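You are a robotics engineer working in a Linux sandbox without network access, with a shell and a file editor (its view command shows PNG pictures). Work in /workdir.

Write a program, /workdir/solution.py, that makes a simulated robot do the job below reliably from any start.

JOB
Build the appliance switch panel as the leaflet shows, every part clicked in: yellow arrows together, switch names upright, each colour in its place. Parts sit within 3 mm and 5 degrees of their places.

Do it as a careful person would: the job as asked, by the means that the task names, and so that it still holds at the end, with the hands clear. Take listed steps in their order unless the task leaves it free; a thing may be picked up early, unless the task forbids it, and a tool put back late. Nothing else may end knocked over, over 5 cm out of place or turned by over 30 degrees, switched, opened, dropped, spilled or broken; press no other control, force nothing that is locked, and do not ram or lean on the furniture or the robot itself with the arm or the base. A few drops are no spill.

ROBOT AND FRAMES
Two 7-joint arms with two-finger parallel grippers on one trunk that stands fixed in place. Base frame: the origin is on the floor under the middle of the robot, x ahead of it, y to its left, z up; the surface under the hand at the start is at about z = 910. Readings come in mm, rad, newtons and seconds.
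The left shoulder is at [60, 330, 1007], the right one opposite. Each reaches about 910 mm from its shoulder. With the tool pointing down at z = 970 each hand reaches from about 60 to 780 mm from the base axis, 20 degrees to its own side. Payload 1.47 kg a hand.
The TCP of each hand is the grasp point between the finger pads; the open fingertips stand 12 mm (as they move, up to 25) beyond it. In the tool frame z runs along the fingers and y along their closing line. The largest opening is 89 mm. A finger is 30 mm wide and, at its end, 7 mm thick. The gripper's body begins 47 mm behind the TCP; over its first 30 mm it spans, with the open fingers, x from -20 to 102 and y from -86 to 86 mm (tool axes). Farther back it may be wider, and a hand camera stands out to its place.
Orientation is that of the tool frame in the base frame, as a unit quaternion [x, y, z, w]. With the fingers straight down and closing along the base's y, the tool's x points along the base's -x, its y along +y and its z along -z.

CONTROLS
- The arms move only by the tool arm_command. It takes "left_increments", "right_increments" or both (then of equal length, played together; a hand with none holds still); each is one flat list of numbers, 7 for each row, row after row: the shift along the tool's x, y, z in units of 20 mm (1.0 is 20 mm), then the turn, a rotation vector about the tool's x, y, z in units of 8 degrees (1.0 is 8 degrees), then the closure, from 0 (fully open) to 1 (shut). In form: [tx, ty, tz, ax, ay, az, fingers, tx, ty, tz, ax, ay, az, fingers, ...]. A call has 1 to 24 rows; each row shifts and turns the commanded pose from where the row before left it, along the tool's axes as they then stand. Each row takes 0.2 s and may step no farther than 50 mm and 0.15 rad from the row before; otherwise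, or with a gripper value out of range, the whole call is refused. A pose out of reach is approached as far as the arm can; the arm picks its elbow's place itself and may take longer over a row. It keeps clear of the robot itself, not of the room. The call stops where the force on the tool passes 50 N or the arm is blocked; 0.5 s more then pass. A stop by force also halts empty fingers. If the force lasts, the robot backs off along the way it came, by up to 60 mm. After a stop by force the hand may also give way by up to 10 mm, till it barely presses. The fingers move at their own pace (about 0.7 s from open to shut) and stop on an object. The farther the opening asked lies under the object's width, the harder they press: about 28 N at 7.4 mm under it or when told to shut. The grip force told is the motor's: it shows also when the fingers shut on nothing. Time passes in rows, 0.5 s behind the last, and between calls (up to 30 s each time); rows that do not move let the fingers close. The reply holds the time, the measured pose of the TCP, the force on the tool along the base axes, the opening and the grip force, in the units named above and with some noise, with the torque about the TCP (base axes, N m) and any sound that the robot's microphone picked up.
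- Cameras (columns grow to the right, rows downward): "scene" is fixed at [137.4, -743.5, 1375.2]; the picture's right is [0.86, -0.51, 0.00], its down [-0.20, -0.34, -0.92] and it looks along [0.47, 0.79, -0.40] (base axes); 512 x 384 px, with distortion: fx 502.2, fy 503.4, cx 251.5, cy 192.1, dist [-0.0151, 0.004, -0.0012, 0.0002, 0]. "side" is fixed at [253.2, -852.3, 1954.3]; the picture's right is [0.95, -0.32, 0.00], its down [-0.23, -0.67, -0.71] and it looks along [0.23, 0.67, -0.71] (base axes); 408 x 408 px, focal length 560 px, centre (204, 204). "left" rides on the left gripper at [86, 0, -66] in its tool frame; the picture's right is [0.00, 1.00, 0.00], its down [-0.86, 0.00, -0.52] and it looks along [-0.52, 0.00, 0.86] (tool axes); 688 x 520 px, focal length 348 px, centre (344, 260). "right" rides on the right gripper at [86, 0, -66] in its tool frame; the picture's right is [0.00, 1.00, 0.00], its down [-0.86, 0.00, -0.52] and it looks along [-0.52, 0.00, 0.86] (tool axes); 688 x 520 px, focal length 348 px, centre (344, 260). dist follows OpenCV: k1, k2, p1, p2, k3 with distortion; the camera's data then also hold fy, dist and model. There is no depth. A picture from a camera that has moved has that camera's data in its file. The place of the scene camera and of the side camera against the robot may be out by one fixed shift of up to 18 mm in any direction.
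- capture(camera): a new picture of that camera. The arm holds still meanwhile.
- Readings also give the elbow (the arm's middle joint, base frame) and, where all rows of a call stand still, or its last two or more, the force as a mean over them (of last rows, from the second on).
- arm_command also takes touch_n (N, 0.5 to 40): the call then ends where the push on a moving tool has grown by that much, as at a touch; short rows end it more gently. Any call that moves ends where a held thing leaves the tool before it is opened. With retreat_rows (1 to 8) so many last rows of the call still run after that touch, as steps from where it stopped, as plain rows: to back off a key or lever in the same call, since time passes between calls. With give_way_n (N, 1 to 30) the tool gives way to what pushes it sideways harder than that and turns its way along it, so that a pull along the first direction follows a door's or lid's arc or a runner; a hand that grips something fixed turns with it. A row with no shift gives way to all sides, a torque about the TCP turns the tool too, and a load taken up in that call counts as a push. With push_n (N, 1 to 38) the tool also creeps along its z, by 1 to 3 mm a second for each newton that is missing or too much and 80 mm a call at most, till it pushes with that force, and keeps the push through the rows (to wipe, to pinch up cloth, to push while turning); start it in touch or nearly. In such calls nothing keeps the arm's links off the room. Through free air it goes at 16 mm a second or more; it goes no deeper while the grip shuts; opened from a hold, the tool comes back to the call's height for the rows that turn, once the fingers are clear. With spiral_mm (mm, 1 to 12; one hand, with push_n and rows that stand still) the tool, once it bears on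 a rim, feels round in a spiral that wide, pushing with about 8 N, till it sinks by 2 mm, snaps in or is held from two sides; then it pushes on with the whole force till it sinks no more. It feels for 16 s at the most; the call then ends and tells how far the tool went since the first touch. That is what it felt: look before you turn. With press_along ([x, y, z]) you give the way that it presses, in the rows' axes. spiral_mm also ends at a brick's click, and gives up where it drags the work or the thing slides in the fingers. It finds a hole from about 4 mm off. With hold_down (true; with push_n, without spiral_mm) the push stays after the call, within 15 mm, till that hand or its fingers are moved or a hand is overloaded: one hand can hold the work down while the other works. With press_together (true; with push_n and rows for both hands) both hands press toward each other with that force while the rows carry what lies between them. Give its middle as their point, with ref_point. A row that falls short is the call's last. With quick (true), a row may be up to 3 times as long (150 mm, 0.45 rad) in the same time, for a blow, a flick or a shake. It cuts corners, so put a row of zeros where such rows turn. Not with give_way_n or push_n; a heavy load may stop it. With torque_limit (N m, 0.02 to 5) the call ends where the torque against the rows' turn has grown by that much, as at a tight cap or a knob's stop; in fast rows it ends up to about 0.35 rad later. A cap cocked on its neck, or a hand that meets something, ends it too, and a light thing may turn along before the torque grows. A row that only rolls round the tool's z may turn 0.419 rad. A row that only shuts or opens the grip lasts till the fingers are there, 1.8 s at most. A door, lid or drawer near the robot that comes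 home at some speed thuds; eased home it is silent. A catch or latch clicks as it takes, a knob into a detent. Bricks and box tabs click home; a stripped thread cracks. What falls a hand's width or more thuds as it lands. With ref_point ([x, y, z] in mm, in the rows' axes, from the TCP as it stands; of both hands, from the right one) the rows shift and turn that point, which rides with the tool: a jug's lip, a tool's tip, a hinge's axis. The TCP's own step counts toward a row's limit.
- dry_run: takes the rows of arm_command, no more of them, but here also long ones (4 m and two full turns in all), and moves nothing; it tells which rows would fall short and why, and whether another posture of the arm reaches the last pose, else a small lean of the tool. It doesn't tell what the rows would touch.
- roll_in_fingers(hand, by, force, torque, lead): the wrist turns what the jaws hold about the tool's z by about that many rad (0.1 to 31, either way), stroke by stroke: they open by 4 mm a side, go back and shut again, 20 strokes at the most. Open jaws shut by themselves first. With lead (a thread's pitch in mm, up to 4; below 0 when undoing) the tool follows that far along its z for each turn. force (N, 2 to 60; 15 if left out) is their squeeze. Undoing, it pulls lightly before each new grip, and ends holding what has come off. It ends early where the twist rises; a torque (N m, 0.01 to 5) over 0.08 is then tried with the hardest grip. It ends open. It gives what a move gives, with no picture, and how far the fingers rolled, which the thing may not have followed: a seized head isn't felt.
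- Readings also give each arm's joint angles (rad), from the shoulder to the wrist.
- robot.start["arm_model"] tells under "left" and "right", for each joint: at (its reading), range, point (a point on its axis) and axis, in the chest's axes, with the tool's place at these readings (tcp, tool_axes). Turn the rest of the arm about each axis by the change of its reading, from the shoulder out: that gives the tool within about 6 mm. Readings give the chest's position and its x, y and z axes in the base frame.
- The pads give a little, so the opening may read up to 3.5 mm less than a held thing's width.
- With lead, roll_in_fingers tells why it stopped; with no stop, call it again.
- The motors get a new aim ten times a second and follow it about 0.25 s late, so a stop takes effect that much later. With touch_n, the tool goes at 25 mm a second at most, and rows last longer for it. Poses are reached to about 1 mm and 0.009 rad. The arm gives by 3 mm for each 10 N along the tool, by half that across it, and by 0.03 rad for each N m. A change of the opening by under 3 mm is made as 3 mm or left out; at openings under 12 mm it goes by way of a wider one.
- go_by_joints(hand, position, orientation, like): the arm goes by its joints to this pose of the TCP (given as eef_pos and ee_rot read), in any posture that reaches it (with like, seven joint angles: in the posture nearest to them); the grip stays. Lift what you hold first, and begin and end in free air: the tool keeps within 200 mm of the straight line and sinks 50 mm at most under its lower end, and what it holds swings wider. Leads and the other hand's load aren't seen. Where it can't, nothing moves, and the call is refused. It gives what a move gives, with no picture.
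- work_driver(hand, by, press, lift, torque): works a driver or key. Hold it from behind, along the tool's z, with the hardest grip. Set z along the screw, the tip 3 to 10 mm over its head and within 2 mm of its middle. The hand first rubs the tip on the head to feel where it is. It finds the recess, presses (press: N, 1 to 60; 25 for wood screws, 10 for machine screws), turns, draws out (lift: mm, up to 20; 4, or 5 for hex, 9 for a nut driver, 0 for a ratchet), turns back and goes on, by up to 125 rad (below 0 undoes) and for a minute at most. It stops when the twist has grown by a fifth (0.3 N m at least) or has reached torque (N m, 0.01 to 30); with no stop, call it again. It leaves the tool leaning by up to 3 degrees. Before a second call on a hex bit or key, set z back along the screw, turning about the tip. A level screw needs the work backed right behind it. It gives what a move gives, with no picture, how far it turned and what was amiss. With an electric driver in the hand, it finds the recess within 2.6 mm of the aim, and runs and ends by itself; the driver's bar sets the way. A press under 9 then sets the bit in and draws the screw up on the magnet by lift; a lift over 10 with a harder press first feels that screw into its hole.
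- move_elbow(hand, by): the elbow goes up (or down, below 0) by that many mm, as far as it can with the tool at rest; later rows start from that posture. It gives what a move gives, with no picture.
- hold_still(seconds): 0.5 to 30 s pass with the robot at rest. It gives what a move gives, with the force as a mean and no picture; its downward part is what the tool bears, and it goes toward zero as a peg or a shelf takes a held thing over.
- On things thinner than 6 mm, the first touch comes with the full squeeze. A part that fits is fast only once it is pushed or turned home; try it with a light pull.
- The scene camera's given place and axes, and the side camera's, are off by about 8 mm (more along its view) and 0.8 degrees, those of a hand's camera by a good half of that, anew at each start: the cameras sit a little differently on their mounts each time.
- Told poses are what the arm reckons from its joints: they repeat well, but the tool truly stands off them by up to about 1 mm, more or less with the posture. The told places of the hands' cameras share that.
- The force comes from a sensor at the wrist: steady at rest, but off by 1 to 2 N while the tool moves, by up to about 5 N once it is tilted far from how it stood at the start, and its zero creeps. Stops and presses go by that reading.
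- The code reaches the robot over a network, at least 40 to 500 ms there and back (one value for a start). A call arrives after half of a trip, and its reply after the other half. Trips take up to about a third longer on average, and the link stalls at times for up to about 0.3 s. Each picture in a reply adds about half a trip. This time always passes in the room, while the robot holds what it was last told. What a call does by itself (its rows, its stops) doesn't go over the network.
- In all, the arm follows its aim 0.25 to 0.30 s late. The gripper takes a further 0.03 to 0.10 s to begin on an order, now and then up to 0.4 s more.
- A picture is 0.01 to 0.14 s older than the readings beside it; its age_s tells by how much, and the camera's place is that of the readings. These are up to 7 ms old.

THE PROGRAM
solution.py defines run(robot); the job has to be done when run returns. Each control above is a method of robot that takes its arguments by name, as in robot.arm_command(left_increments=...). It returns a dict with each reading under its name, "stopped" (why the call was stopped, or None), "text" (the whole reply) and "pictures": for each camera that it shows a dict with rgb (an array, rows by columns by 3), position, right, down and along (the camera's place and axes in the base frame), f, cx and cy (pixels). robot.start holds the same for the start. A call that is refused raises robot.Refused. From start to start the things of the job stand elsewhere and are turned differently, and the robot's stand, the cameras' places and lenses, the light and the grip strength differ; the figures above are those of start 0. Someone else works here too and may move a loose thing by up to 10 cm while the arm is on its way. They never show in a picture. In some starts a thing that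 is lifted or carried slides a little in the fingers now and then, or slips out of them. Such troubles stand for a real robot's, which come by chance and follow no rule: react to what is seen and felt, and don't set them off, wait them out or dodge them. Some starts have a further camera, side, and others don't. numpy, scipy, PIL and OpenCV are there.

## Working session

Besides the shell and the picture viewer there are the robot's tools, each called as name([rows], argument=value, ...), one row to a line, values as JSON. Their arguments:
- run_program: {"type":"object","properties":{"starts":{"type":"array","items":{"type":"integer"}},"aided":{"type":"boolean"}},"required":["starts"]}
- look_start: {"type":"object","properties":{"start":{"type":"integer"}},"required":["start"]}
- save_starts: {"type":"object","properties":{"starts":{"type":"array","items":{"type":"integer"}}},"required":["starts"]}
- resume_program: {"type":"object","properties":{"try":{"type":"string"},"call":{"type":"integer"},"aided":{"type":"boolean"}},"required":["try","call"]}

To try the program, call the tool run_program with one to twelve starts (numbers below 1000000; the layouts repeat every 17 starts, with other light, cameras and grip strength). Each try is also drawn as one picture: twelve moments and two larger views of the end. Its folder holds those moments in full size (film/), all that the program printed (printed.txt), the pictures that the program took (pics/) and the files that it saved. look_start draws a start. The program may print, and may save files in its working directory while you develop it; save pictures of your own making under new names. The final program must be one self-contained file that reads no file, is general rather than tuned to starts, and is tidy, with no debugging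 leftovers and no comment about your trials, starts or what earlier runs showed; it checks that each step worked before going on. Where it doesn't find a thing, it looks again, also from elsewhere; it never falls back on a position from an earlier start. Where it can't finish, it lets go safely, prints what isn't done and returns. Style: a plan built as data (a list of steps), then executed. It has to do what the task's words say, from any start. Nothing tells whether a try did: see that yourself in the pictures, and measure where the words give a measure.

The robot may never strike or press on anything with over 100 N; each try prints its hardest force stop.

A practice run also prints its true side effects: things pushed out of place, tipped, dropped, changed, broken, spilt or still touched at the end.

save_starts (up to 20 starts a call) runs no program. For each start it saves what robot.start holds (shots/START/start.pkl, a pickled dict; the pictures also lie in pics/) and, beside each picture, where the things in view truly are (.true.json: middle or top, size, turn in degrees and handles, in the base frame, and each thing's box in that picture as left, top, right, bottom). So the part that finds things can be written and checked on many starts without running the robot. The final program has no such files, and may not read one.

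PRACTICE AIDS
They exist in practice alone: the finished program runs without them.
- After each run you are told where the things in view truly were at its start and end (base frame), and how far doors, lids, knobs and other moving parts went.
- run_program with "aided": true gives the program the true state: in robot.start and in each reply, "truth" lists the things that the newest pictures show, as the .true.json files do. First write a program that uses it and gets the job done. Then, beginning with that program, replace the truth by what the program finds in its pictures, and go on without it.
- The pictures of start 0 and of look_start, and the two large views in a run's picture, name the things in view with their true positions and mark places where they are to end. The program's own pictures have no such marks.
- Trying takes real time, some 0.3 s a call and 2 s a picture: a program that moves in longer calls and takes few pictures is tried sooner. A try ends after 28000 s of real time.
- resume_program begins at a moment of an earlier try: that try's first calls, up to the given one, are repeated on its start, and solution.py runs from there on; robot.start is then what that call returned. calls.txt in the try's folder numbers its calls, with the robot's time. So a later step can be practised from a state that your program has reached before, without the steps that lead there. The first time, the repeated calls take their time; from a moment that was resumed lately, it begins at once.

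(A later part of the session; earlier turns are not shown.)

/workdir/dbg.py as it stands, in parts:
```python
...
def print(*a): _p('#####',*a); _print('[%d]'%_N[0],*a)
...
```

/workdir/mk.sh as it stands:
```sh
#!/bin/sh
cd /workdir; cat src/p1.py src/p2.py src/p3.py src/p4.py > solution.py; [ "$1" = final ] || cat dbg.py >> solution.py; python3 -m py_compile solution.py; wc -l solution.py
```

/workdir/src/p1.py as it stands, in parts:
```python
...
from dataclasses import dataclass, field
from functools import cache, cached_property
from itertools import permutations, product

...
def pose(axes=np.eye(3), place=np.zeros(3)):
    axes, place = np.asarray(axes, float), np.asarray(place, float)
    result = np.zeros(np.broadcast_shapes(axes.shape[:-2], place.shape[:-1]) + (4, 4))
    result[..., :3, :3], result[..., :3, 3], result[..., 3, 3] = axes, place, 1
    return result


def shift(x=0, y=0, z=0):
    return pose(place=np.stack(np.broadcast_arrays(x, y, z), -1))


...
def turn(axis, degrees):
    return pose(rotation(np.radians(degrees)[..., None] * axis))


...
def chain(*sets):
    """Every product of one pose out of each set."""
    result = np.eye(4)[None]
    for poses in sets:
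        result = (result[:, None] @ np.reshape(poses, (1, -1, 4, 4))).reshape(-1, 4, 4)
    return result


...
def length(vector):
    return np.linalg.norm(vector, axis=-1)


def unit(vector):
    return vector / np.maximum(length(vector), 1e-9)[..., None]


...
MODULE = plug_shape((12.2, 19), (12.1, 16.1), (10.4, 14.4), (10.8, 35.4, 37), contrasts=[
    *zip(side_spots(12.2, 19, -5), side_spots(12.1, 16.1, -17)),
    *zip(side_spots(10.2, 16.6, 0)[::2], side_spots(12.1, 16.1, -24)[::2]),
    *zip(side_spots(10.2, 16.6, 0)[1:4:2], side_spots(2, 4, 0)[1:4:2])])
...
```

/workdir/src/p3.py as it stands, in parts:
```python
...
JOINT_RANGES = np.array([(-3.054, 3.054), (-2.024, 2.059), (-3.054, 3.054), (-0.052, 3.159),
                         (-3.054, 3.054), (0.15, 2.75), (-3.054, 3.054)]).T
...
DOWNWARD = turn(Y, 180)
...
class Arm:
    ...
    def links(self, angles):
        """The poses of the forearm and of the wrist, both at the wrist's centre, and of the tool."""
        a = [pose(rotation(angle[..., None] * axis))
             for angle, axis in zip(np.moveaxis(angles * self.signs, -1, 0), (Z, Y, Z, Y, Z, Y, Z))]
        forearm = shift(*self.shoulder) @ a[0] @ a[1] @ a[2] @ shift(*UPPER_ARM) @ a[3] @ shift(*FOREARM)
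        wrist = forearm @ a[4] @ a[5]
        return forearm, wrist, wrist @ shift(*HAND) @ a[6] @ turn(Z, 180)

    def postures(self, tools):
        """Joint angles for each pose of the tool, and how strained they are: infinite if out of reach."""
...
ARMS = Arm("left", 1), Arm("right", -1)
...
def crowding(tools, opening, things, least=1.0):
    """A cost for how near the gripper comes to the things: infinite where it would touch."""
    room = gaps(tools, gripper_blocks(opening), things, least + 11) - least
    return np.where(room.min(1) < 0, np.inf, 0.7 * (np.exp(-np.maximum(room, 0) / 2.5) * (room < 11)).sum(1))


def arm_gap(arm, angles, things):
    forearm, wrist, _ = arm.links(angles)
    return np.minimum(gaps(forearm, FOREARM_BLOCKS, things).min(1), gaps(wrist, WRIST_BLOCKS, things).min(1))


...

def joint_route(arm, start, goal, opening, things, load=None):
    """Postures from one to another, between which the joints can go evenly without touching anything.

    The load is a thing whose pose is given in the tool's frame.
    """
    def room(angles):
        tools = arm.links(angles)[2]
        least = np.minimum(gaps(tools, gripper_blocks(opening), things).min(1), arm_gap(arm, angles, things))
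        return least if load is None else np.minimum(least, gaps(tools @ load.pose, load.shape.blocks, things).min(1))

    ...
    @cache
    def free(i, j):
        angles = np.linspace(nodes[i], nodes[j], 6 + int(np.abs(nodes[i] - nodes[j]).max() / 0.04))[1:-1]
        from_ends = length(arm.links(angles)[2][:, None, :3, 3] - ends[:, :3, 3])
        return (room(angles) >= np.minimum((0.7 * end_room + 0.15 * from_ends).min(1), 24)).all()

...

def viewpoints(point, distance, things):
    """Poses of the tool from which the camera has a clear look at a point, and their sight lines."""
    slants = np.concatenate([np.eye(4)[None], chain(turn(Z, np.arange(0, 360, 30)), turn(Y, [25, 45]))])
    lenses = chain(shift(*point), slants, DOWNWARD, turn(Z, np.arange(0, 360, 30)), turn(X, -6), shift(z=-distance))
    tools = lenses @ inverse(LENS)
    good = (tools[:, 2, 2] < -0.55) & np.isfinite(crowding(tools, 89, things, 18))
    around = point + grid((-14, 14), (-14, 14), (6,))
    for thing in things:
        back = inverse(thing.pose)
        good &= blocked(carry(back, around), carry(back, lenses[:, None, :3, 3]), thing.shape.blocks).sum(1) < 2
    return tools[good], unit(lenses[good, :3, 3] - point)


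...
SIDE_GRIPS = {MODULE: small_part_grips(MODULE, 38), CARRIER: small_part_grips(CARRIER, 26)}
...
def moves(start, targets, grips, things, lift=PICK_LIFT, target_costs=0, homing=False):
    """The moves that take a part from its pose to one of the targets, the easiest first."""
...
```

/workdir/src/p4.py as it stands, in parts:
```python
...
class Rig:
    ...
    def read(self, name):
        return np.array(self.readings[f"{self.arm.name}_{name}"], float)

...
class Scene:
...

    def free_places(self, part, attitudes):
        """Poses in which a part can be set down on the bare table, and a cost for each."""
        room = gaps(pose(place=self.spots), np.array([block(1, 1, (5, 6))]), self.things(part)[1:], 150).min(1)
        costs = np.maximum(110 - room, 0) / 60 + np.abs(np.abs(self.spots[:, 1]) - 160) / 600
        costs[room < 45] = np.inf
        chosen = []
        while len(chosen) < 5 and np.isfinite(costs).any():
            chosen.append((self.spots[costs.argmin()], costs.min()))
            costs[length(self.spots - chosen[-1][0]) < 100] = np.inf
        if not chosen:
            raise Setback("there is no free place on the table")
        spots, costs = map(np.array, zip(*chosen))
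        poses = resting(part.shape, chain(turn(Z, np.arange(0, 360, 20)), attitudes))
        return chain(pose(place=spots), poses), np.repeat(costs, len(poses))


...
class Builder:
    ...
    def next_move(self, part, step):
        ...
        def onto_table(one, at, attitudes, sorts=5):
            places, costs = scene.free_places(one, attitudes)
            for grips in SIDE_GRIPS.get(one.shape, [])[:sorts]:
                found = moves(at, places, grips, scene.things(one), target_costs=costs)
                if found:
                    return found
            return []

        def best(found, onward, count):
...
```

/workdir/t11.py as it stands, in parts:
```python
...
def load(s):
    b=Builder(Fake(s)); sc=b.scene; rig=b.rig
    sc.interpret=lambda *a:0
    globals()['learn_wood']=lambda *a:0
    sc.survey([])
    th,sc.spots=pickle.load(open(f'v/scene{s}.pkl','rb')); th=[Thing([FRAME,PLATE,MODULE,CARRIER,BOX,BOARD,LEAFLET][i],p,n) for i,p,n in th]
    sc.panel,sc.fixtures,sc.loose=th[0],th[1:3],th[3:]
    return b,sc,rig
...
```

```bash
cd /workdir; cat t11.py; cat t12.py; cat t10.py
```

```text
import time,sys,pickle
exec(''.join(open(f'src/p{i}.py').read() for i in(1,2,3,4)))
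np.set_printoptions(precision=1,suppress=True,linewidth=200)
class Fake:
    class Refused(Exception): pass
    def __init__(s,n):
        s.start=dict(pickle.load(open(f'shots/{n}/start.pkl','rb'))); s.n=0
    def go_by_joints(s,hand,position,like,orientation):
        s.n+=1; return {'text':'','stopped':None,hand+'_eef_pos':position,hand+'_ee_rot':orientation,hand+'_joint angles':like}
def put(rig,T):
    a,c=rig.arm.postures(T[None]); assert np.isfinite(c[0]); h=rig.arm.name
    rig.readings={**rig.readings,**rig.robot.go_by_joints(h,T[:3,3],a[0],Rotation.from_matrix(T[:3,:3]).as_quat())}
def fingers(rig,o): rig.readings={**rig.readings,rig.arm.name+'_opening':o}
class FV:
    def __init__(s,T): s.pose=T@LENS
Rig.fingers=fingers; Rig.look=lambda r:FV(r.tool)
def load(s):
    b=Builder(Fake(s)); sc=b.scene; rig=b.rig
    sc.interpret=lambda *a:0
    globals()['learn_wood']=lambda *a:0
    sc.survey([])
    th,sc.spots=pickle.load(open(f'v/scene{s}.pkl','rb')); th=[Thing([FRAME,PLATE,MODULE,CARRIER,BOX,BOARD,LEAFLET][i],p,n) for i,p,n in th]
    sc.panel,sc.fixtures,sc.loose=th[0],th[1:3],th[3:]
    return b,sc,rig
def sim(s):
    t0=time.time(); b,sc,rig=load(s); out=[]
    def insp(p):
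        while len(p.views)<2: sc.look_at(p,p.middle,165 if p.shape in SIDE_GRIPS else 230)
        p.sure=True
    sc.inspect=insp
    for i in range(2): sc.look_at(sc.panel,sc.panel.pose[:3,3],210)
    for step in PLAN:
        o=step.name[:3]+step.name.split()[1][0]+':'
        for k in range(6):
          try:
            part=b.likeliest(step); insp(part); p,m,h=b.next_move(part,step)
            tl=lambda T:'%.0f'%(np.degrees(np.arccos(min(1,-T[2,2])))*np.sign(T[2,0]+1e-6))
            sort=[g is m.grips for g in SIDE_GRIPS.get(p.shape,[])]
            o+=' %s%s%s%s(%s>%s c%.1f)'%('' if p is part else 'NEIGH',m.arm.name[0],'H' if h else 'U' if m.target[2,2]>.9 else 'L',sort.index(True) or '' if any(sort) else '',tl(p.pose@m.grip),tl(m.target@m.grip),m.cost) if not h or m.cost>1.3 else ''
            rig.use(m.arm,sc.things()); rig.fingers(m.grips.opening); rig.travel(shift(z=45)@p.pose@m.grip,sc.things())
            rig.fingers(m.grips.width); rig.load=Thing(p.shape,inverse(m.grip))
            rig.travel(shift(z=CLEAR[p.shape]+HOVER if h else 45)@m.target@m.grip,sc.things(p)); rig.load=None
            if h:
                sc.loose.remove(p); sc.panel.shape=joined(sc.panel.shape,p.shape,np.array(step.seat)); break
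            p.pose=m.target; p.views=[rig.look()]
          except Setback as e:
            o+=' !!!'+str(e); rig.load=None; put(rig,rig.arm.rest)
            if k>1: break
        out.append(o)
    print(s,'t%.0f'%(time.time()-t0),rig.robot.n,' | '.join(out),flush=True)
if __name__=='__main__':
    for s in map(int,sys.argv[1:]): sim(s)
from t11 import *
b,sc,rig=load(1)
sc.loose=[t for t in sc.loose if t.name not in('grid frame','red switch')]
p=[t for t in sc.loose if t.name=='blue switch'][0]; print(p.pose)
for att in (STANDING,LYING):
    places,costs=sc.free_places(p,att)
    for g in SIDE_GRIPS[MODULE]:
        t0=time.time(); f=moves(p.pose,places,g,sc.things(p),target_costs=costs); print(len(f),f and f[0].cost,time.time()-t0)
f=moves(p.pose,places,SIDE_GRIPS[MODULE][0],sc.things(p),target_costs=costs)
places,costs=sc.free_places(p,STANDING)
for m in f[::len(f)//40+1][:14]:
    print(m.target[:3,3],m.target[:3,2],len(moves(m.target,places,SIDE_GRIPS[MODULE][0],sc.things(p),target_costs=costs)))
b,sc,rig=load(0)
sc.loose=[t for t in sc.loose if t.name not in('grid frame',)]
p=[t for t in sc.loose if t.name=='red switch'][0]; p.sure=True
p,m,h=b.next_move(p,PLAN[1])
for T in (p.pose@m.grip,m.target@m.grip):
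    q,c=m.arm.postures((shift(z=45)@T)[None]); print(T[:3,3],T[:3,2],q,c,gaps((shift(z=45)@T)[None],gripper_blocks(52),sc.things()).min(),arm_gap(m.arm,q,sc.things()))
    vias = [shift(*(up * Z + back * unit(m.arm.shoulder - T[:3, 3]) * (1, 1, 0))) @shift(z=45)@ T for up, back in ((50, 0), (110, 0), (190, 0), (60, 40), (110, 70), (180, 150))]
    print(m.arm.postures(np.array(vias)))
# offline: interpret + plan every move of the job on the saved surveys
import time,sys,pickle
exec(''.join(open(f'src/p{i}.py').read() for i in(1,2,3,4)))
from z1 import truths,survey
np.set_printoptions(precision=1,suppress=True,linewidth=200)
class R: start={}
def scene_for(s):
    b=Builder(R); L=survey(s); V=[]
    for l in L[2:11]+L[12:21]+L[:2]:
        h,p=list(l['pictures'].items())[0]; st=l['state']
        V.append(View(p,b.rig.cameras[ARMS[h=='right']],pose(Rotation.from_quat(st[h+'_ee_rot']).as_matrix(),st[h+'_eef_pos']),st[h+'_opening']))
    for c in b.rig.cameras.values(): learn_wood(c,[v for v in V if v.camera is c])
    b.scene.interpret(V,[x.shape for x in PLAN]); T=truths(L); sc=b.scene
    sc.read_name(sc.loose[0],V)
    for t in sc.loose[2:]:
        k=min((k for k in T if 'module' in k or 'carrier' in k),key=lambda k:length(t.middle-T[k]['centre'])); t.name=k.replace('switch module','switch').rstrip('012')
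    B=T['switch parts board']; t=T['switch leaflet']; l=inverse(shift(*t['centre'][:2],910)@turn(Z,t['yaw']))@sc.fixtures[1].pose
    print(s,'board',sc.fixtures[0].pose[:2,3]-B['centre'][:2],round(heading(sc.fixtures[0].pose)-B['yaw'],1),'leaflet',l[:3,3],round(heading(l),1),'spots',len(sc.spots),len(sc.loose),'box yaw',round(heading(sc.panel.pose)-T['back box block']['yaw']),flush=True)
    ix=lambda sh:[FRAME,PLATE,MODULE,CARRIER,BOX,BOARD,LEAFLET].index(sh)
    pickle.dump(([(ix(t.shape),t.pose,t.name) for t in [sc.panel]+sc.fixtures+sc.loose],sc.spots),open(f'v/scene{s}.pkl','wb'))
if __name__=='__main__':
    for s in map(int,sys.argv[1:]): scene_for(s)
```

```bash
cd /workdir; python3 - <<'E'
s=open('src/p3.py').read()
a=s.index("    @cache\n    def free(i, j):"); b=s.index("def viewpoints")
s=s[:a]+'''    def free(first, last):
        angles = np.linspace(first, last, 6 + int(np.abs(first - last).max() / 0.04))[1:-1]
        from_ends = length(arm.links(angles)[2][:, None, :3, 3] - ends[:, :3, 3])
        return (room(angles) >= np.minimum((0.7 * end_room + 0.15 * from_ends).min(1), 24)).all()

    vias = [shift(*(up * Z + back * unit(arm.shoulder - end[:3, 3]) * (1, 1, 0))) @ end
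            for end in ends for up, back in ((50, 0), (110, 0), (190, 0), (60, 40), (110, 70), (180, 150))]
    vias += list(chain(shift(430, 250 * arm.side, 1200), turn(Z, [110, 180, 250]), DOWNWARD))
    angles, strain = arm.postures(np.array(vias))
    goals = with_twins(goal[None])
    nodes = np.r_[[start], goals, with_twins(angles[np.isfinite(strain)])]
    travel = length((nodes[:, None] - nodes) * (1, 1, 1, 1, 0.5, 0.5, 0.2)) + 0.2
    to_go = travel[:, 1:1 + len(goals)].min(1)
    queue, reached = [(0, 0, [0])], set()
    while queue:
        _, gone, route = heappop(queue)
        if route[-1] not in reached and (len(route) == 1 or free(*nodes[route[-2:]])):
            if 0 < route[-1] <= len(goals):
                return list(nodes[route])
            reached.add(route[-1])
            for node, way in enumerate(travel[route[-1]]):
                heappush(queue, (gone + way + to_go[node], gone + way, route + [node]))
    return None


'''+s[b:]
s=s.replace('''def joint_route(''','''def with_twins(postures):
    """The postures, and those that give the same shape of the arm with the shoulder turned half round."""
    twins = postures * (1, -1, 1, 1, 1, 1, 1) - np.pi * np.sign(postures) * (1, 0, 1, 0, 0, 0, 0)
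    return np.r_[postures, twins[(np.abs(twins[:, :3]) < JOINT_RANGES[1, :3] - 0.45).all(1)]]


def joint_route(''')
open('src/p3.py','w').write(s)
s=open('src/p1.py').read()
s=s.replace("from functools import cache, cached_property\nfrom itertools import permutations, product","from functools import cached_property\nfrom heapq import heappop, heappush\nfrom itertools import product")
open('src/p1.py','w').write(s)
E
cat > t13.py <<'E'
from t11 import *
b,sc,rig=load(1)
sc.loose=[t for t in sc.loose if t.name not in('grid frame','red switch')]
p=[t for t in sc.loose if t.name=='blue switch'][0]; print(p.pose)
for t in sc.things(p): print(t.name,t.pose[:3,3])
things=sc.things(p)
for g in SIDE_GRIPS[MODULE]:
    picks=p.pose@g.poses; ok=picks[:,2,2]<-0.4; c=crowding(picks[ok],g.opening,things); P=picks[ok][np.isfinite(c)]
    print(ok.sum(),len(P),end=' ')
    for arm in ARMS:
        if len(P):
            a,s=arm.postures(P); s2=arm.postures(shift(z=45)@P)[1]; ag=arm_gap(arm,a,things)
            print(arm.name,np.isfinite(s).sum(),np.isfinite(s+s2).sum(),(np.isfinite(s+s2)&(ag>8)).sum(),end='; ')
    print()
    if len(P): print(np.unique(np.round(np.c_[P[:,:3,2],P[:,:3,0]],2),axis=0))
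E
export OMP_NUM_THREADS=1 OPENBLAS_NUM_THREADS=1; ./mk.sh; python3 t13.py; python3 t11.py 0
```

```text
1572 solution.py
[[ -0.   -1.    0.1 714.8]
 [  0.   -0.1  -1.   95.4]
 [  1.   -0.    0.  930.8]
 [  0.    0.    0.    1. ]]
 [  0.   0. 910.]
 [ 601.2  -66.4 1003.9]
 [616.4 -66.2 918.9]
 [865.7 -51.5 912.8]
face plate [ 580.8 -282.3  942.3]
fuse module [ 731.5 -205.8  931.6]
fuse module [ 643.8 -410.4  931.4]
black switch [747.1  39.3 932.6]
fuse module [ 708.2 -240.9  931.6]
red fuse carrier [617.9 366.2 917.3]
black fuse carrier [718.3 237.2 925.3]
brown fuse carrier [623.1 278.6 920.9]
1498 449 left 255 191 191; right 0 0 0; 
[[-0.   0.5 -0.9 -0.1  0.9  0.5]
 [-0.   0.5 -0.9  0.1 -0.9 -0.5]
 [-0.   0.4 -0.9 -0.1  0.9  0.4]
 [-0.   0.4 -0.9  0.1 -0.9 -0.4]
 [-0.   0.2 -1.  -0.1  1.   0.2]
 [-0.   0.2 -1.   0.1 -1.  -0.2]
 [ 0.   0.1 -1.  -0.1  1.   0.1]
 [ 0.   0.1 -1.   0.1 -1.  -0.1]
 [ 0.  -0.  -1.  -0.1  1.  -0. ]
 [ 0.  -0.  -1.   0.1 -1.   0. ]
 [ 0.  -0.1 -1.  -0.1  1.  -0.1]
 [ 0.  -0.1 -1.   0.1 -1.   0.1]
 [ 0.  -0.3 -1.  -0.1  1.  -0.3]
 [ 0.  -0.3 -1.   0.1 -1.   0.3]
 [ 0.1 -0.4 -0.9 -0.1  0.9 -0.4]
 [ 0.1 -0.4 -0.9  0.1 -0.9  0.4]
 [ 0.1 -0.6 -0.8 -0.1  0.8 -0.6]
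 [ 0.1 -0.6 -0.8  0.1 -0.8  0.6]
 [ 0.1 -0.5 -0.9 -0.1  0.9 -0.5]
 [ 0.1 -0.5 -0.9  0.1 -0.9  0.5]
 [ 0.1 -0.7 -0.7  0.  -0.7  0.7]
 [ 0.1 -0.9 -0.5  0.  -0.5  0.9]
 [ 0.1 -0.8 -0.6  0.  -0.6  0.8]]
1498 434 left 260 200 200; right 0 0 0; 
[[-0.   0.5 -0.9 -0.1  0.9  0.5]
 [-0.   0.5 -0.9  0.1 -0.9 -0.5]
 [-0.   0.4 -0.9 -0.1  0.9  0.4]
 [-0.   0.4 -0.9  0.1 -0.9 -0.4]
 [-0.   0.2 -1.  -0.1  1.   0.2]
 [-0.   0.2 -1.   0.1 -1.  -0.2]
 [ 0.   0.1 -1.  -0.1  1.   0.1]
 [ 0.   0.1 -1.   0.1 -1.  -0.1]
 [ 0.  -0.  -1.  -0.1  1.  -0. ]
 [ 0.  -0.  -1.   0.1 -1.   0. ]
 [ 0.  -0.1 -1.  -0.1  1.  -0.1]
 [ 0.  -0.1 -1.   0.1 -1.   0.1]
 [ 0.  -0.3 -1.  -0.1  1.  -0.3]
 [ 0.  -0.3 -1.   0.1 -1.   0.3]
 [ 0.1 -0.4 -0.9 -0.1  0.9 -0.4]
 [ 0.1 -0.4 -0.9  0.1 -0.9  0.4]
 [ 0.1 -0.6 -0.8 -0.1  0.8 -0.6]
 [ 0.1 -0.6 -0.8  0.1 -0.8  0.6]
 [ 0.1 -0.5 -0.9 -0.1  0.9 -0.5]
 [ 0.1 -0.5 -0.9  0.1 -0.9  0.5]
 [ 0.1 -0.7 -0.7  0.  -0.7  0.7]
 [ 0.1 -0.9 -0.5  0.  -0.5  0.9]
 [ 0.1 -0.8 -0.6  0.  -0.6  0.8]]
1498 445 left 237 179 179; right 0 0 0; 
[[-0.   0.5 -0.9 -0.1  0.9  0.5]
 [-0.   0.5 -0.9  0.1 -0.9 -0.5]
 [-0.   0.4 -0.9 -0.1  0.9  0.4]
 [-0.   0.4 -0.9  0.1 -0.9 -0.4]
 [-0.   0.2 -1.  -0.1  1.   0.2]
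 [-0.   0.2 -1.   0.1 -1.  -0.2]
 [ 0.   0.1 -1.  -0.1  1.   0.1]
 [ 0.   0.1 -1.   0.1 -1.  -0.1]
 [ 0.  -0.  -1.  -0.1  1.  -0. ]
 [ 0.  -0.  -1.   0.1 -1.   0. ]
 [ 0.  -0.1 -1.  -0.1  1.  -0.1]
 [ 0.  -0.1 -1.   0.1 -1.   0.1]
 [ 0.  -0.3 -1.  -0.1  1.  -0.3]
 [ 0.  -0.3 -1.   0.1 -1.   0.3]
 [ 0.1 -0.4 -0.9 -0.1  0.9 -0.4]
 [ 0.1 -0.4 -0.9  0.1 -0.9  0.4]
 [ 0.1 -0.6 -0.8 -0.1  0.8 -0.6]
 [ 0.1 -0.6 -0.8  0.1 -0.8  0.6]
 [ 0.1 -0.5 -0.9 -0.1  0.9 -0.5]
 [ 0.1 -0.5 -0.9  0.1 -0.9  0.5]
 [ 0.1 -0.7 -0.7  0.  -0.7  0.7]
 [ 0.1 -0.9 -0.5  0.  -0.5  0.9]
 [ 0.1 -0.8 -0.6  0.  -0.6  0.8]]
1530 470 left 221 185 185; right 45 39 38; 
[[-0.8 -0.1 -0.5 -0.5 -0.   0.9]
 [-0.8 -0.1 -0.6 -0.6 -0.   0.8]
 [-0.7 -0.1 -0.7 -0.7 -0.1  0.7]
 [-0.6 -0.1 -0.8 -0.8 -0.1  0.6]
 [-0.6 -0.1 -0.8  0.8  0.1 -0.6]
 [-0.5 -0.1 -0.9 -0.9 -0.1  0.5]
 [-0.5 -0.1 -0.9  0.9  0.1 -0.5]
 [-0.4 -0.1 -0.9 -0.9 -0.1  0.4]
 [-0.4 -0.1 -0.9  0.9  0.1 -0.4]
 [-0.2 -0.  -1.  -1.  -0.1  0.2]
 [-0.2 -0.  -1.   1.   0.1 -0.2]
 [-0.1 -0.  -1.  -1.  -0.1  0.1]
 [-0.1 -0.  -1.   1.   0.1 -0.1]
 [ 0.  -0.  -1.  -1.  -0.1 -0. ]
 [ 0.  -0.  -1.   1.   0.1  0. ]
 [ 0.1 -0.  -1.  -1.  -0.1 -0.1]
 [ 0.1 -0.  -1.   1.   0.1  0.1]
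 [ 0.3  0.  -1.  -1.  -0.1 -0.3]
 [ 0.3  0.  -1.   1.   0.1  0.3]
 [ 0.4  0.  -0.9 -0.9 -0.1 -0.4]
 [ 0.4  0.  -0.9  0.9  0.1  0.4]
 [ 0.5  0.  -0.9 -0.8 -0.1 -0.5]
 [ 0.5  0.  -0.9  0.8  0.1  0.5]
 [ 0.6  0.  -0.8 -0.8 -0.1 -0.6]
 [ 0.6  0.  -0.8  0.8  0.1  0.6]
 [ 0.7  0.1 -0.7  0.7  0.1  0.7]]
0 0 
0 t21 243 grif: | reds: lU(52>-38 c1.0) | blus: NEIGHrU(46>-38 c0.8) NEIGHlL(8>8 c0.8) NEIGHrL(-27>-38 c0.9) NEIGHrU(52>-38 c1.7) NEIGHlU(60>-23 c3.3) NEIGHlL(1>23 c3.3) | blas: rU(45>-45 c1.5) | fusm: | fusm: | fusm: lU(-38>52 c1.1) | facp: | brof: lU(60>-30 c3.6) | blaf: | redf: lU2(61>-30 c2.8)
```

```bash
cd /workdir; python3 - <<'E'
s=open('src/p4.py').read()
s=s.replace('''            places, costs = scene.free_places(one, attitudes)
            for grips in SIDE_GRIPS.get(one.shape, [])[:sorts]:
                found = moves(at, places, grips, scene.things(one), target_costs=costs)
                if found:
                    return found
            return []
''','''            targets = [scene.free_places(one, attitude) for attitude in attitudes]
            for grips in SIDE_GRIPS.get(one.shape, [])[:sorts]:
                found = [move for places, costs in targets
                         for move in moves(at, places, grips, scene.things(one), target_costs=costs)]
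                if found:
                    return sorted(found, key=lambda move: move.cost)
            return []
''')
s=s.replace("def free_places(self, part, attitudes):","def free_places(self, part, attitude):").replace("chain(turn(Z, np.arange(0, 360, 20)), attitudes))","chain(turn(Z, np.arange(0, 360, 20)), attitude))")
open('src/p4.py','w').write(s)
E
export OMP_NUM_THREADS=1 OPENBLAS_NUM_THREADS=1; ./mk.sh; (python3 t11.py 0 1 2 3 4 5 6 7 > v/t11a.txt 2>&1 &); python3 t11.py 10 11 12 13 15 16 > v/t11b.txt 2>&1; sleep 45; cat v/t11a.txt v/t11b.txt
```

```text
1573 solution.py
0 t40 245 grif: | reds: lU(52>-38 c1.0) | blus: rL(61>60 c1.6) lU(52>-38 c0.7) | blas: lL(15>15 c0.6) rU(-30>60 c1.1) !!!there is no free way for the arm rU(-30>60 c1.1) !!!there is no free way for the arm | fusm: rU(-39>45 c0.8) | fusm: rL(-27>-38 c0.9) lU(-37>52 c1.1) | fusm: rU(52>-38 c1.5) | facp: | brof: lL(-1>-23 c3.0) rU(60>-30 c2.7) | blaf: lU(60>-23 c2.7) | redf: lU2(61>-30 c3.0)
1 t37 253 grif: | reds: lL(-24>-23 c0.6) lU(52>-38 c0.6) rH(-12>-12 c1.3) | blus: lL(-31>-30 c0.6) lU(-30>60 c0.8) | blas: lU(-22>52 c1.4) | fusm: rU(52>-38 c0.9) | fusm: rL(-8>-8 c0.6) lU(52>-38 c0.6) | fusm: rU(-30>60 c2.0) | facp: | brof: NEIGHlU(54>-30 c4.2) NEIGHlL(23>22 c2.4) NEIGHrU(0>0 c0.5) NEIGHrU(0>0 c0.5) NEIGHrU(0>0 c0.5) NEIGHrU(0>0 c0.5) | blaf: lL(0>0 c1.4) lU(60>-30 c2.8) | redf:
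2 t36 227 grif: | reds: lL(43>53 c0.9) lU(-30>60 c0.8) | blus: rL3(16>15 c0.3) lU(52>-38 c0.6) | blas: lU(53>-38 c0.7) | fusm: | fusm: rU(-30>60 c1.4) | fusm: rL(19>38 c0.6) lU(-30>60 c0.8) | facp: | brof: lU(53>-30 c2.7) | blaf: lU(56>-23 c2.0) !!!there is no free way for the arm lU(56>-23 c2.0) | redf: lU(56>-30 c2.9)
3 t37 255 grif: | reds: lU(-38>52 c1.0) | blus: lL(32>38 c0.9) rU(-38>52 c0.8) | blas: lU(45>-45 c1.2) | fusm: lL(-1>0 c0.6) rU(52>-38 c0.8) | fusm: rU(61>-38 c0.9) | fusm: rL(23>23 c0.8) lU(52>-38 c0.8) | facp: | brof: lL3(15>-8 c1.5) rU(60>-30 c2.5) | blaf: lL(4>0 c1.5) rU(60>-30 c2.7) | redf: lU(65>-15 c1.5)
4 t41 239 grif: | reds: lU1(53>-38 c1.6) !!!there is no free way for the arm lU1(53>-38 c1.6) | blus: | blas: lL(-8>-8 c0.6) rU(52>-38 c0.7) | fusm: rL(2>0 c0.5) rU(-23>68 c1.0) | fusm: rL(15>15 c0.8) lU(-38>52 c0.7) | fusm: lL(-7>-8 c0.9) lU(52>-38 c0.7) | facp: | brof: NEIGHlU(49>-30 c2.2) NEIGHlL(5>0 c1.7) NEIGHrU(0>0 c0.5) NEIGHrU(0>0 c0.5) NEIGHrU(0>0 c0.5) NEIGHrU(0>0 c0.5) | blaf: lL(-22>-22 c2.3) lU(60>-30 c2.8) | redf:
5 t33 246 grif: | reds: lU(-21>68 c1.8) | blus: lU(52>-38 c0.6) | blas: rU(43>-38 c0.5) | fusm: rL(-8>-8 c0.5) lU(-38>52 c0.7) | fusm: rL(-22>-23 c0.6) lU(52>-38 c0.6) | fusm: rL3(14>30 c0.4) lU(52>-38 c0.6) | facp: | brof: lU(-13>68 c2.0) | blaf: NEIGHlL3(-21>-38 c2.2) NEIGHrL(0>0 c1.4) NEIGHlU(60>-30 c2.6) NEIGHrU(0>0 c0.5) NEIGHrU(0>0 c0.5) NEIGHrU(0>0 c0.5) | redf:
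6 t45 278 grif: | reds: lU(53>-38 c0.8) | blus: rL(37>30 c0.6) lU(-30>60 c0.8) | blas: lU(47>-38 c1.2) | fusm: lL(38>38 c1.0) lU(-30>60 c0.8) | fusm: rL(-23>-23 c0.8) lU(-37>52 c0.7) | fusm: rL(23>23 c0.6) lU(-37>52 c0.7) | facp: | brof: lL(1>0 c1.4) rU(60>-30 c2.6) | blaf: lL(6>-8 c2.9) rU(60>-30 c2.6) | redf: lL3(10>0 c1.8) rU(60>-30 c2.5)
10 t44 248 grif: | reds: lU(-38>52 c1.0) | blus: lL(-8>-8 c1.1) rU(52>-38 c0.8) | blas: lL(23>23 c0.7) rU(-30>60 c1.0) | fusm: rU(59>-30 c1.0) !!!there is no free way for the arm rU(59>-30 c1.0) | fusm: rU(53>-38 c0.9) | fusm: rU(-38>52 c1.2) | facp: | brof: lL(14>22 c2.4) lU(60>-30 c2.7) | blaf: lL(37>38 c2.9) lU(60>-30 c2.7) | redf: lU(-14>68 c2.3)
11 t39 265 grif: | reds: lU(52>-38 c0.7) | blus: lL3(7>8 c0.3) rU(52>-38 c0.7) | blas: lU(53>-38 c0.7) | fusm: rU(52>-38 c0.8) | fusm: lL3(7>8 c1.1) rU(52>-38 c0.7) | fusm: rL(16>15 c0.6) lU(-22>68 c0.9) | facp: | brof: lL(7>0 c1.3) rU(60>-30 c2.9) | blaf: NEIGHlL(15>0 c1.7) NEIGHrU(60>-30 c2.9) NEIGHlU(0>0 c0.5) NEIGHlU(0>0 c0.5) NEIGHlU(0>0 c0.5) NEIGHlU(0>0 c0.5) | redf:
12 t42 242 grif: | reds: lU(42>-30 c0.3) | blus: lL1(8>8 c1.3) rU(-38>52 c0.7) | blas: lL(-0>0 c0.5) lU(-37>52 c0.7) | fusm: rL1(1>0 c1.3) lU(52>-38 c0.8) | fusm: rL(-8>-8 c0.5) lU(52>-38 c0.6) | fusm: rL3(15>15 c0.3) rU(-38>52 c0.7) | facp: | brof: lL(11>22 c2.5) lU(60>-30 c2.5) | blaf: lU(-8>68 c1.8) | redf: lL(6>0 c1.4) lU(60>-30 c2.5)
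13 t48 202 grif: | reds: lU(42>-38 c0.5) | blus: lL(0>0 c0.7) lU(-30>60 c0.8) | blas: !!!there is no place to look from !!!there is no place to look from !!!there is no place to look from | fusm: rL(-17>-8 c0.5) lU(52>-38 c0.6) | fusm: lL1(-7>-8 c1.8) lU(52>-38 c0.6) | fusm: lU1(22>-45 c2.1) | facp: | brof: lL(31>23 c2.2) lU(60>-30 c2.5) | blaf: lL3(7>8 c1.1) lU(60>-30 c2.5) | redf: lU(55>-23 c1.8)
15 t34 234 grif: | reds: lL(19>0 c0.7) rU(52>-38 c0.7) | blus: rL(16>15 c0.6) lU(52>-38 c0.6) | blas: lU(53>-38 c0.8) | fusm: | fusm: rU(-22>68 c1.0) | fusm: NEIGHlL(16>22 c2.4) NEIGHlU(64>-23 c2.1) NEIGHlL(-11>0 c2.1) NEIGHlL(0>0 c1.6) NEIGHlL(0>0 c1.6) NEIGHlL(0>0 c1.6) | facp: | brof: | blaf: lL(0>0 c1.4) lU(60>-30 c2.6) | redf: rL(0>0 c1.4) rU(60>-30 c2.6)
16 t33 217 grif: | reds: lU(-38>68 c1.2) | blus: rU(-30>60 c1.0) | blas: lU(-31>60 c1.2) | fusm: rU(-37>52 c0.7) | fusm: rL(16>15 c0.6) lU(52>-38 c0.8) | fusm: rU(-36>45 c0.6) | facp: | brof: lU(58>-30 c3.3) | blaf: lL(3>0 c1.5) rU(60>-30 c2.6) | redf: lU(-13>68 c2.0)
```

run_program(starts=[8], aided=true)

```text
start 8: the program ran to its end; ended at 1369 s after 779 calls; force stops 1, the hardest at 50 N; side effects: none; picture: runs/018_start8/film.png
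truly, at the start (base frame, mm): back box block middle [598.0, -30.0, 961.0], turned -70.0 degrees; grid frame middle [520.0, 178.0, 935.0], turned -86.0 degrees; red switch module middle [688.0, 391.0, 922.0], turned -120.0 degrees; blue switch module middle [654.0, 126.0, 939.0], turned -86.0 degrees; black switch module middle [650.0, 186.0, 939.0], turned -86.0 degrees; fuse module middle [674.0, -178.0, 937.0], turned -86.0 degrees; fuse module middle [737.0, -220.0, 928.0], turned 4.0 degrees; fuse module middle [565.0, -355.0, 931.0], turned -106.0 degrees; face plate middle [548.0, -246.0, 938.0], turned -86.0 degrees; brown fuse carrier middle [590.0, 391.0, 917.0], turned 179.0 degrees; black fuse carrier middle [517.0, 397.0, 917.0], turned 100.0 degrees; red fuse carrier middle [520.0, 428.0, 917.0], turned -134.0 degrees; switch parts board middle [574.0, -29.0, 921.0], turned -86.0 degrees
truly, at the end (base frame, mm): back box block middle [596.0, -29.0, 961.0], turned -72.0 degrees; grid frame middle [596.0, -29.0, 1002.0], turned -71.0 degrees; red switch module middle [620.0, 5.0, 998.0], turned -71.0 degrees; blue switch module middle [628.0, -19.0, 998.0], turned -72.0 degrees; black switch module middle [636.0, -42.0, 998.0], turned -71.0 degrees; fuse module middle [557.0, -16.0, 997.0], turned 108.0 degrees; fuse module middle [573.0, -63.0, 997.0], turned 108.0 degrees; fuse module middle [565.0, -40.0, 997.0], turned 108.0 degrees; face plate middle [596.0, -29.0, 1009.0], turned 108.0 degrees; brown fuse carrier middle [558.0, -16.0, 1014.0], turned 108.0 degrees; black fuse carrier middle [566.0, -40.0, 1014.0], turned 107.0 degrees; red fuse carrier middle [574.0, -63.0, 1014.0], turned 108.0 degrees
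[83] Setback at the grid frame: the part slipped out of the fingers.
[173] The grid frame is clicked in.
[253] The red switch is clicked in.
[284] The blue switch is clicked in.
[311] The black switch is clicked in.
[343] The fuse module is clicked in.
[391] The fuse module is clicked in.
[410] Setback at the fuse module: the part slipped out of the fingers.
[462] Setback at the fuse module: the part is not to be seen.
[550] The fuse module is clicked in.
[587] The face plate is clicked in.
[639] The brown fuse carrier is clicked in.
[698] The black fuse carrier is clicked in.
[777] The red fuse carrier is clicked in.
[779] The panel is built.
calls [779, 164] real 1709
```

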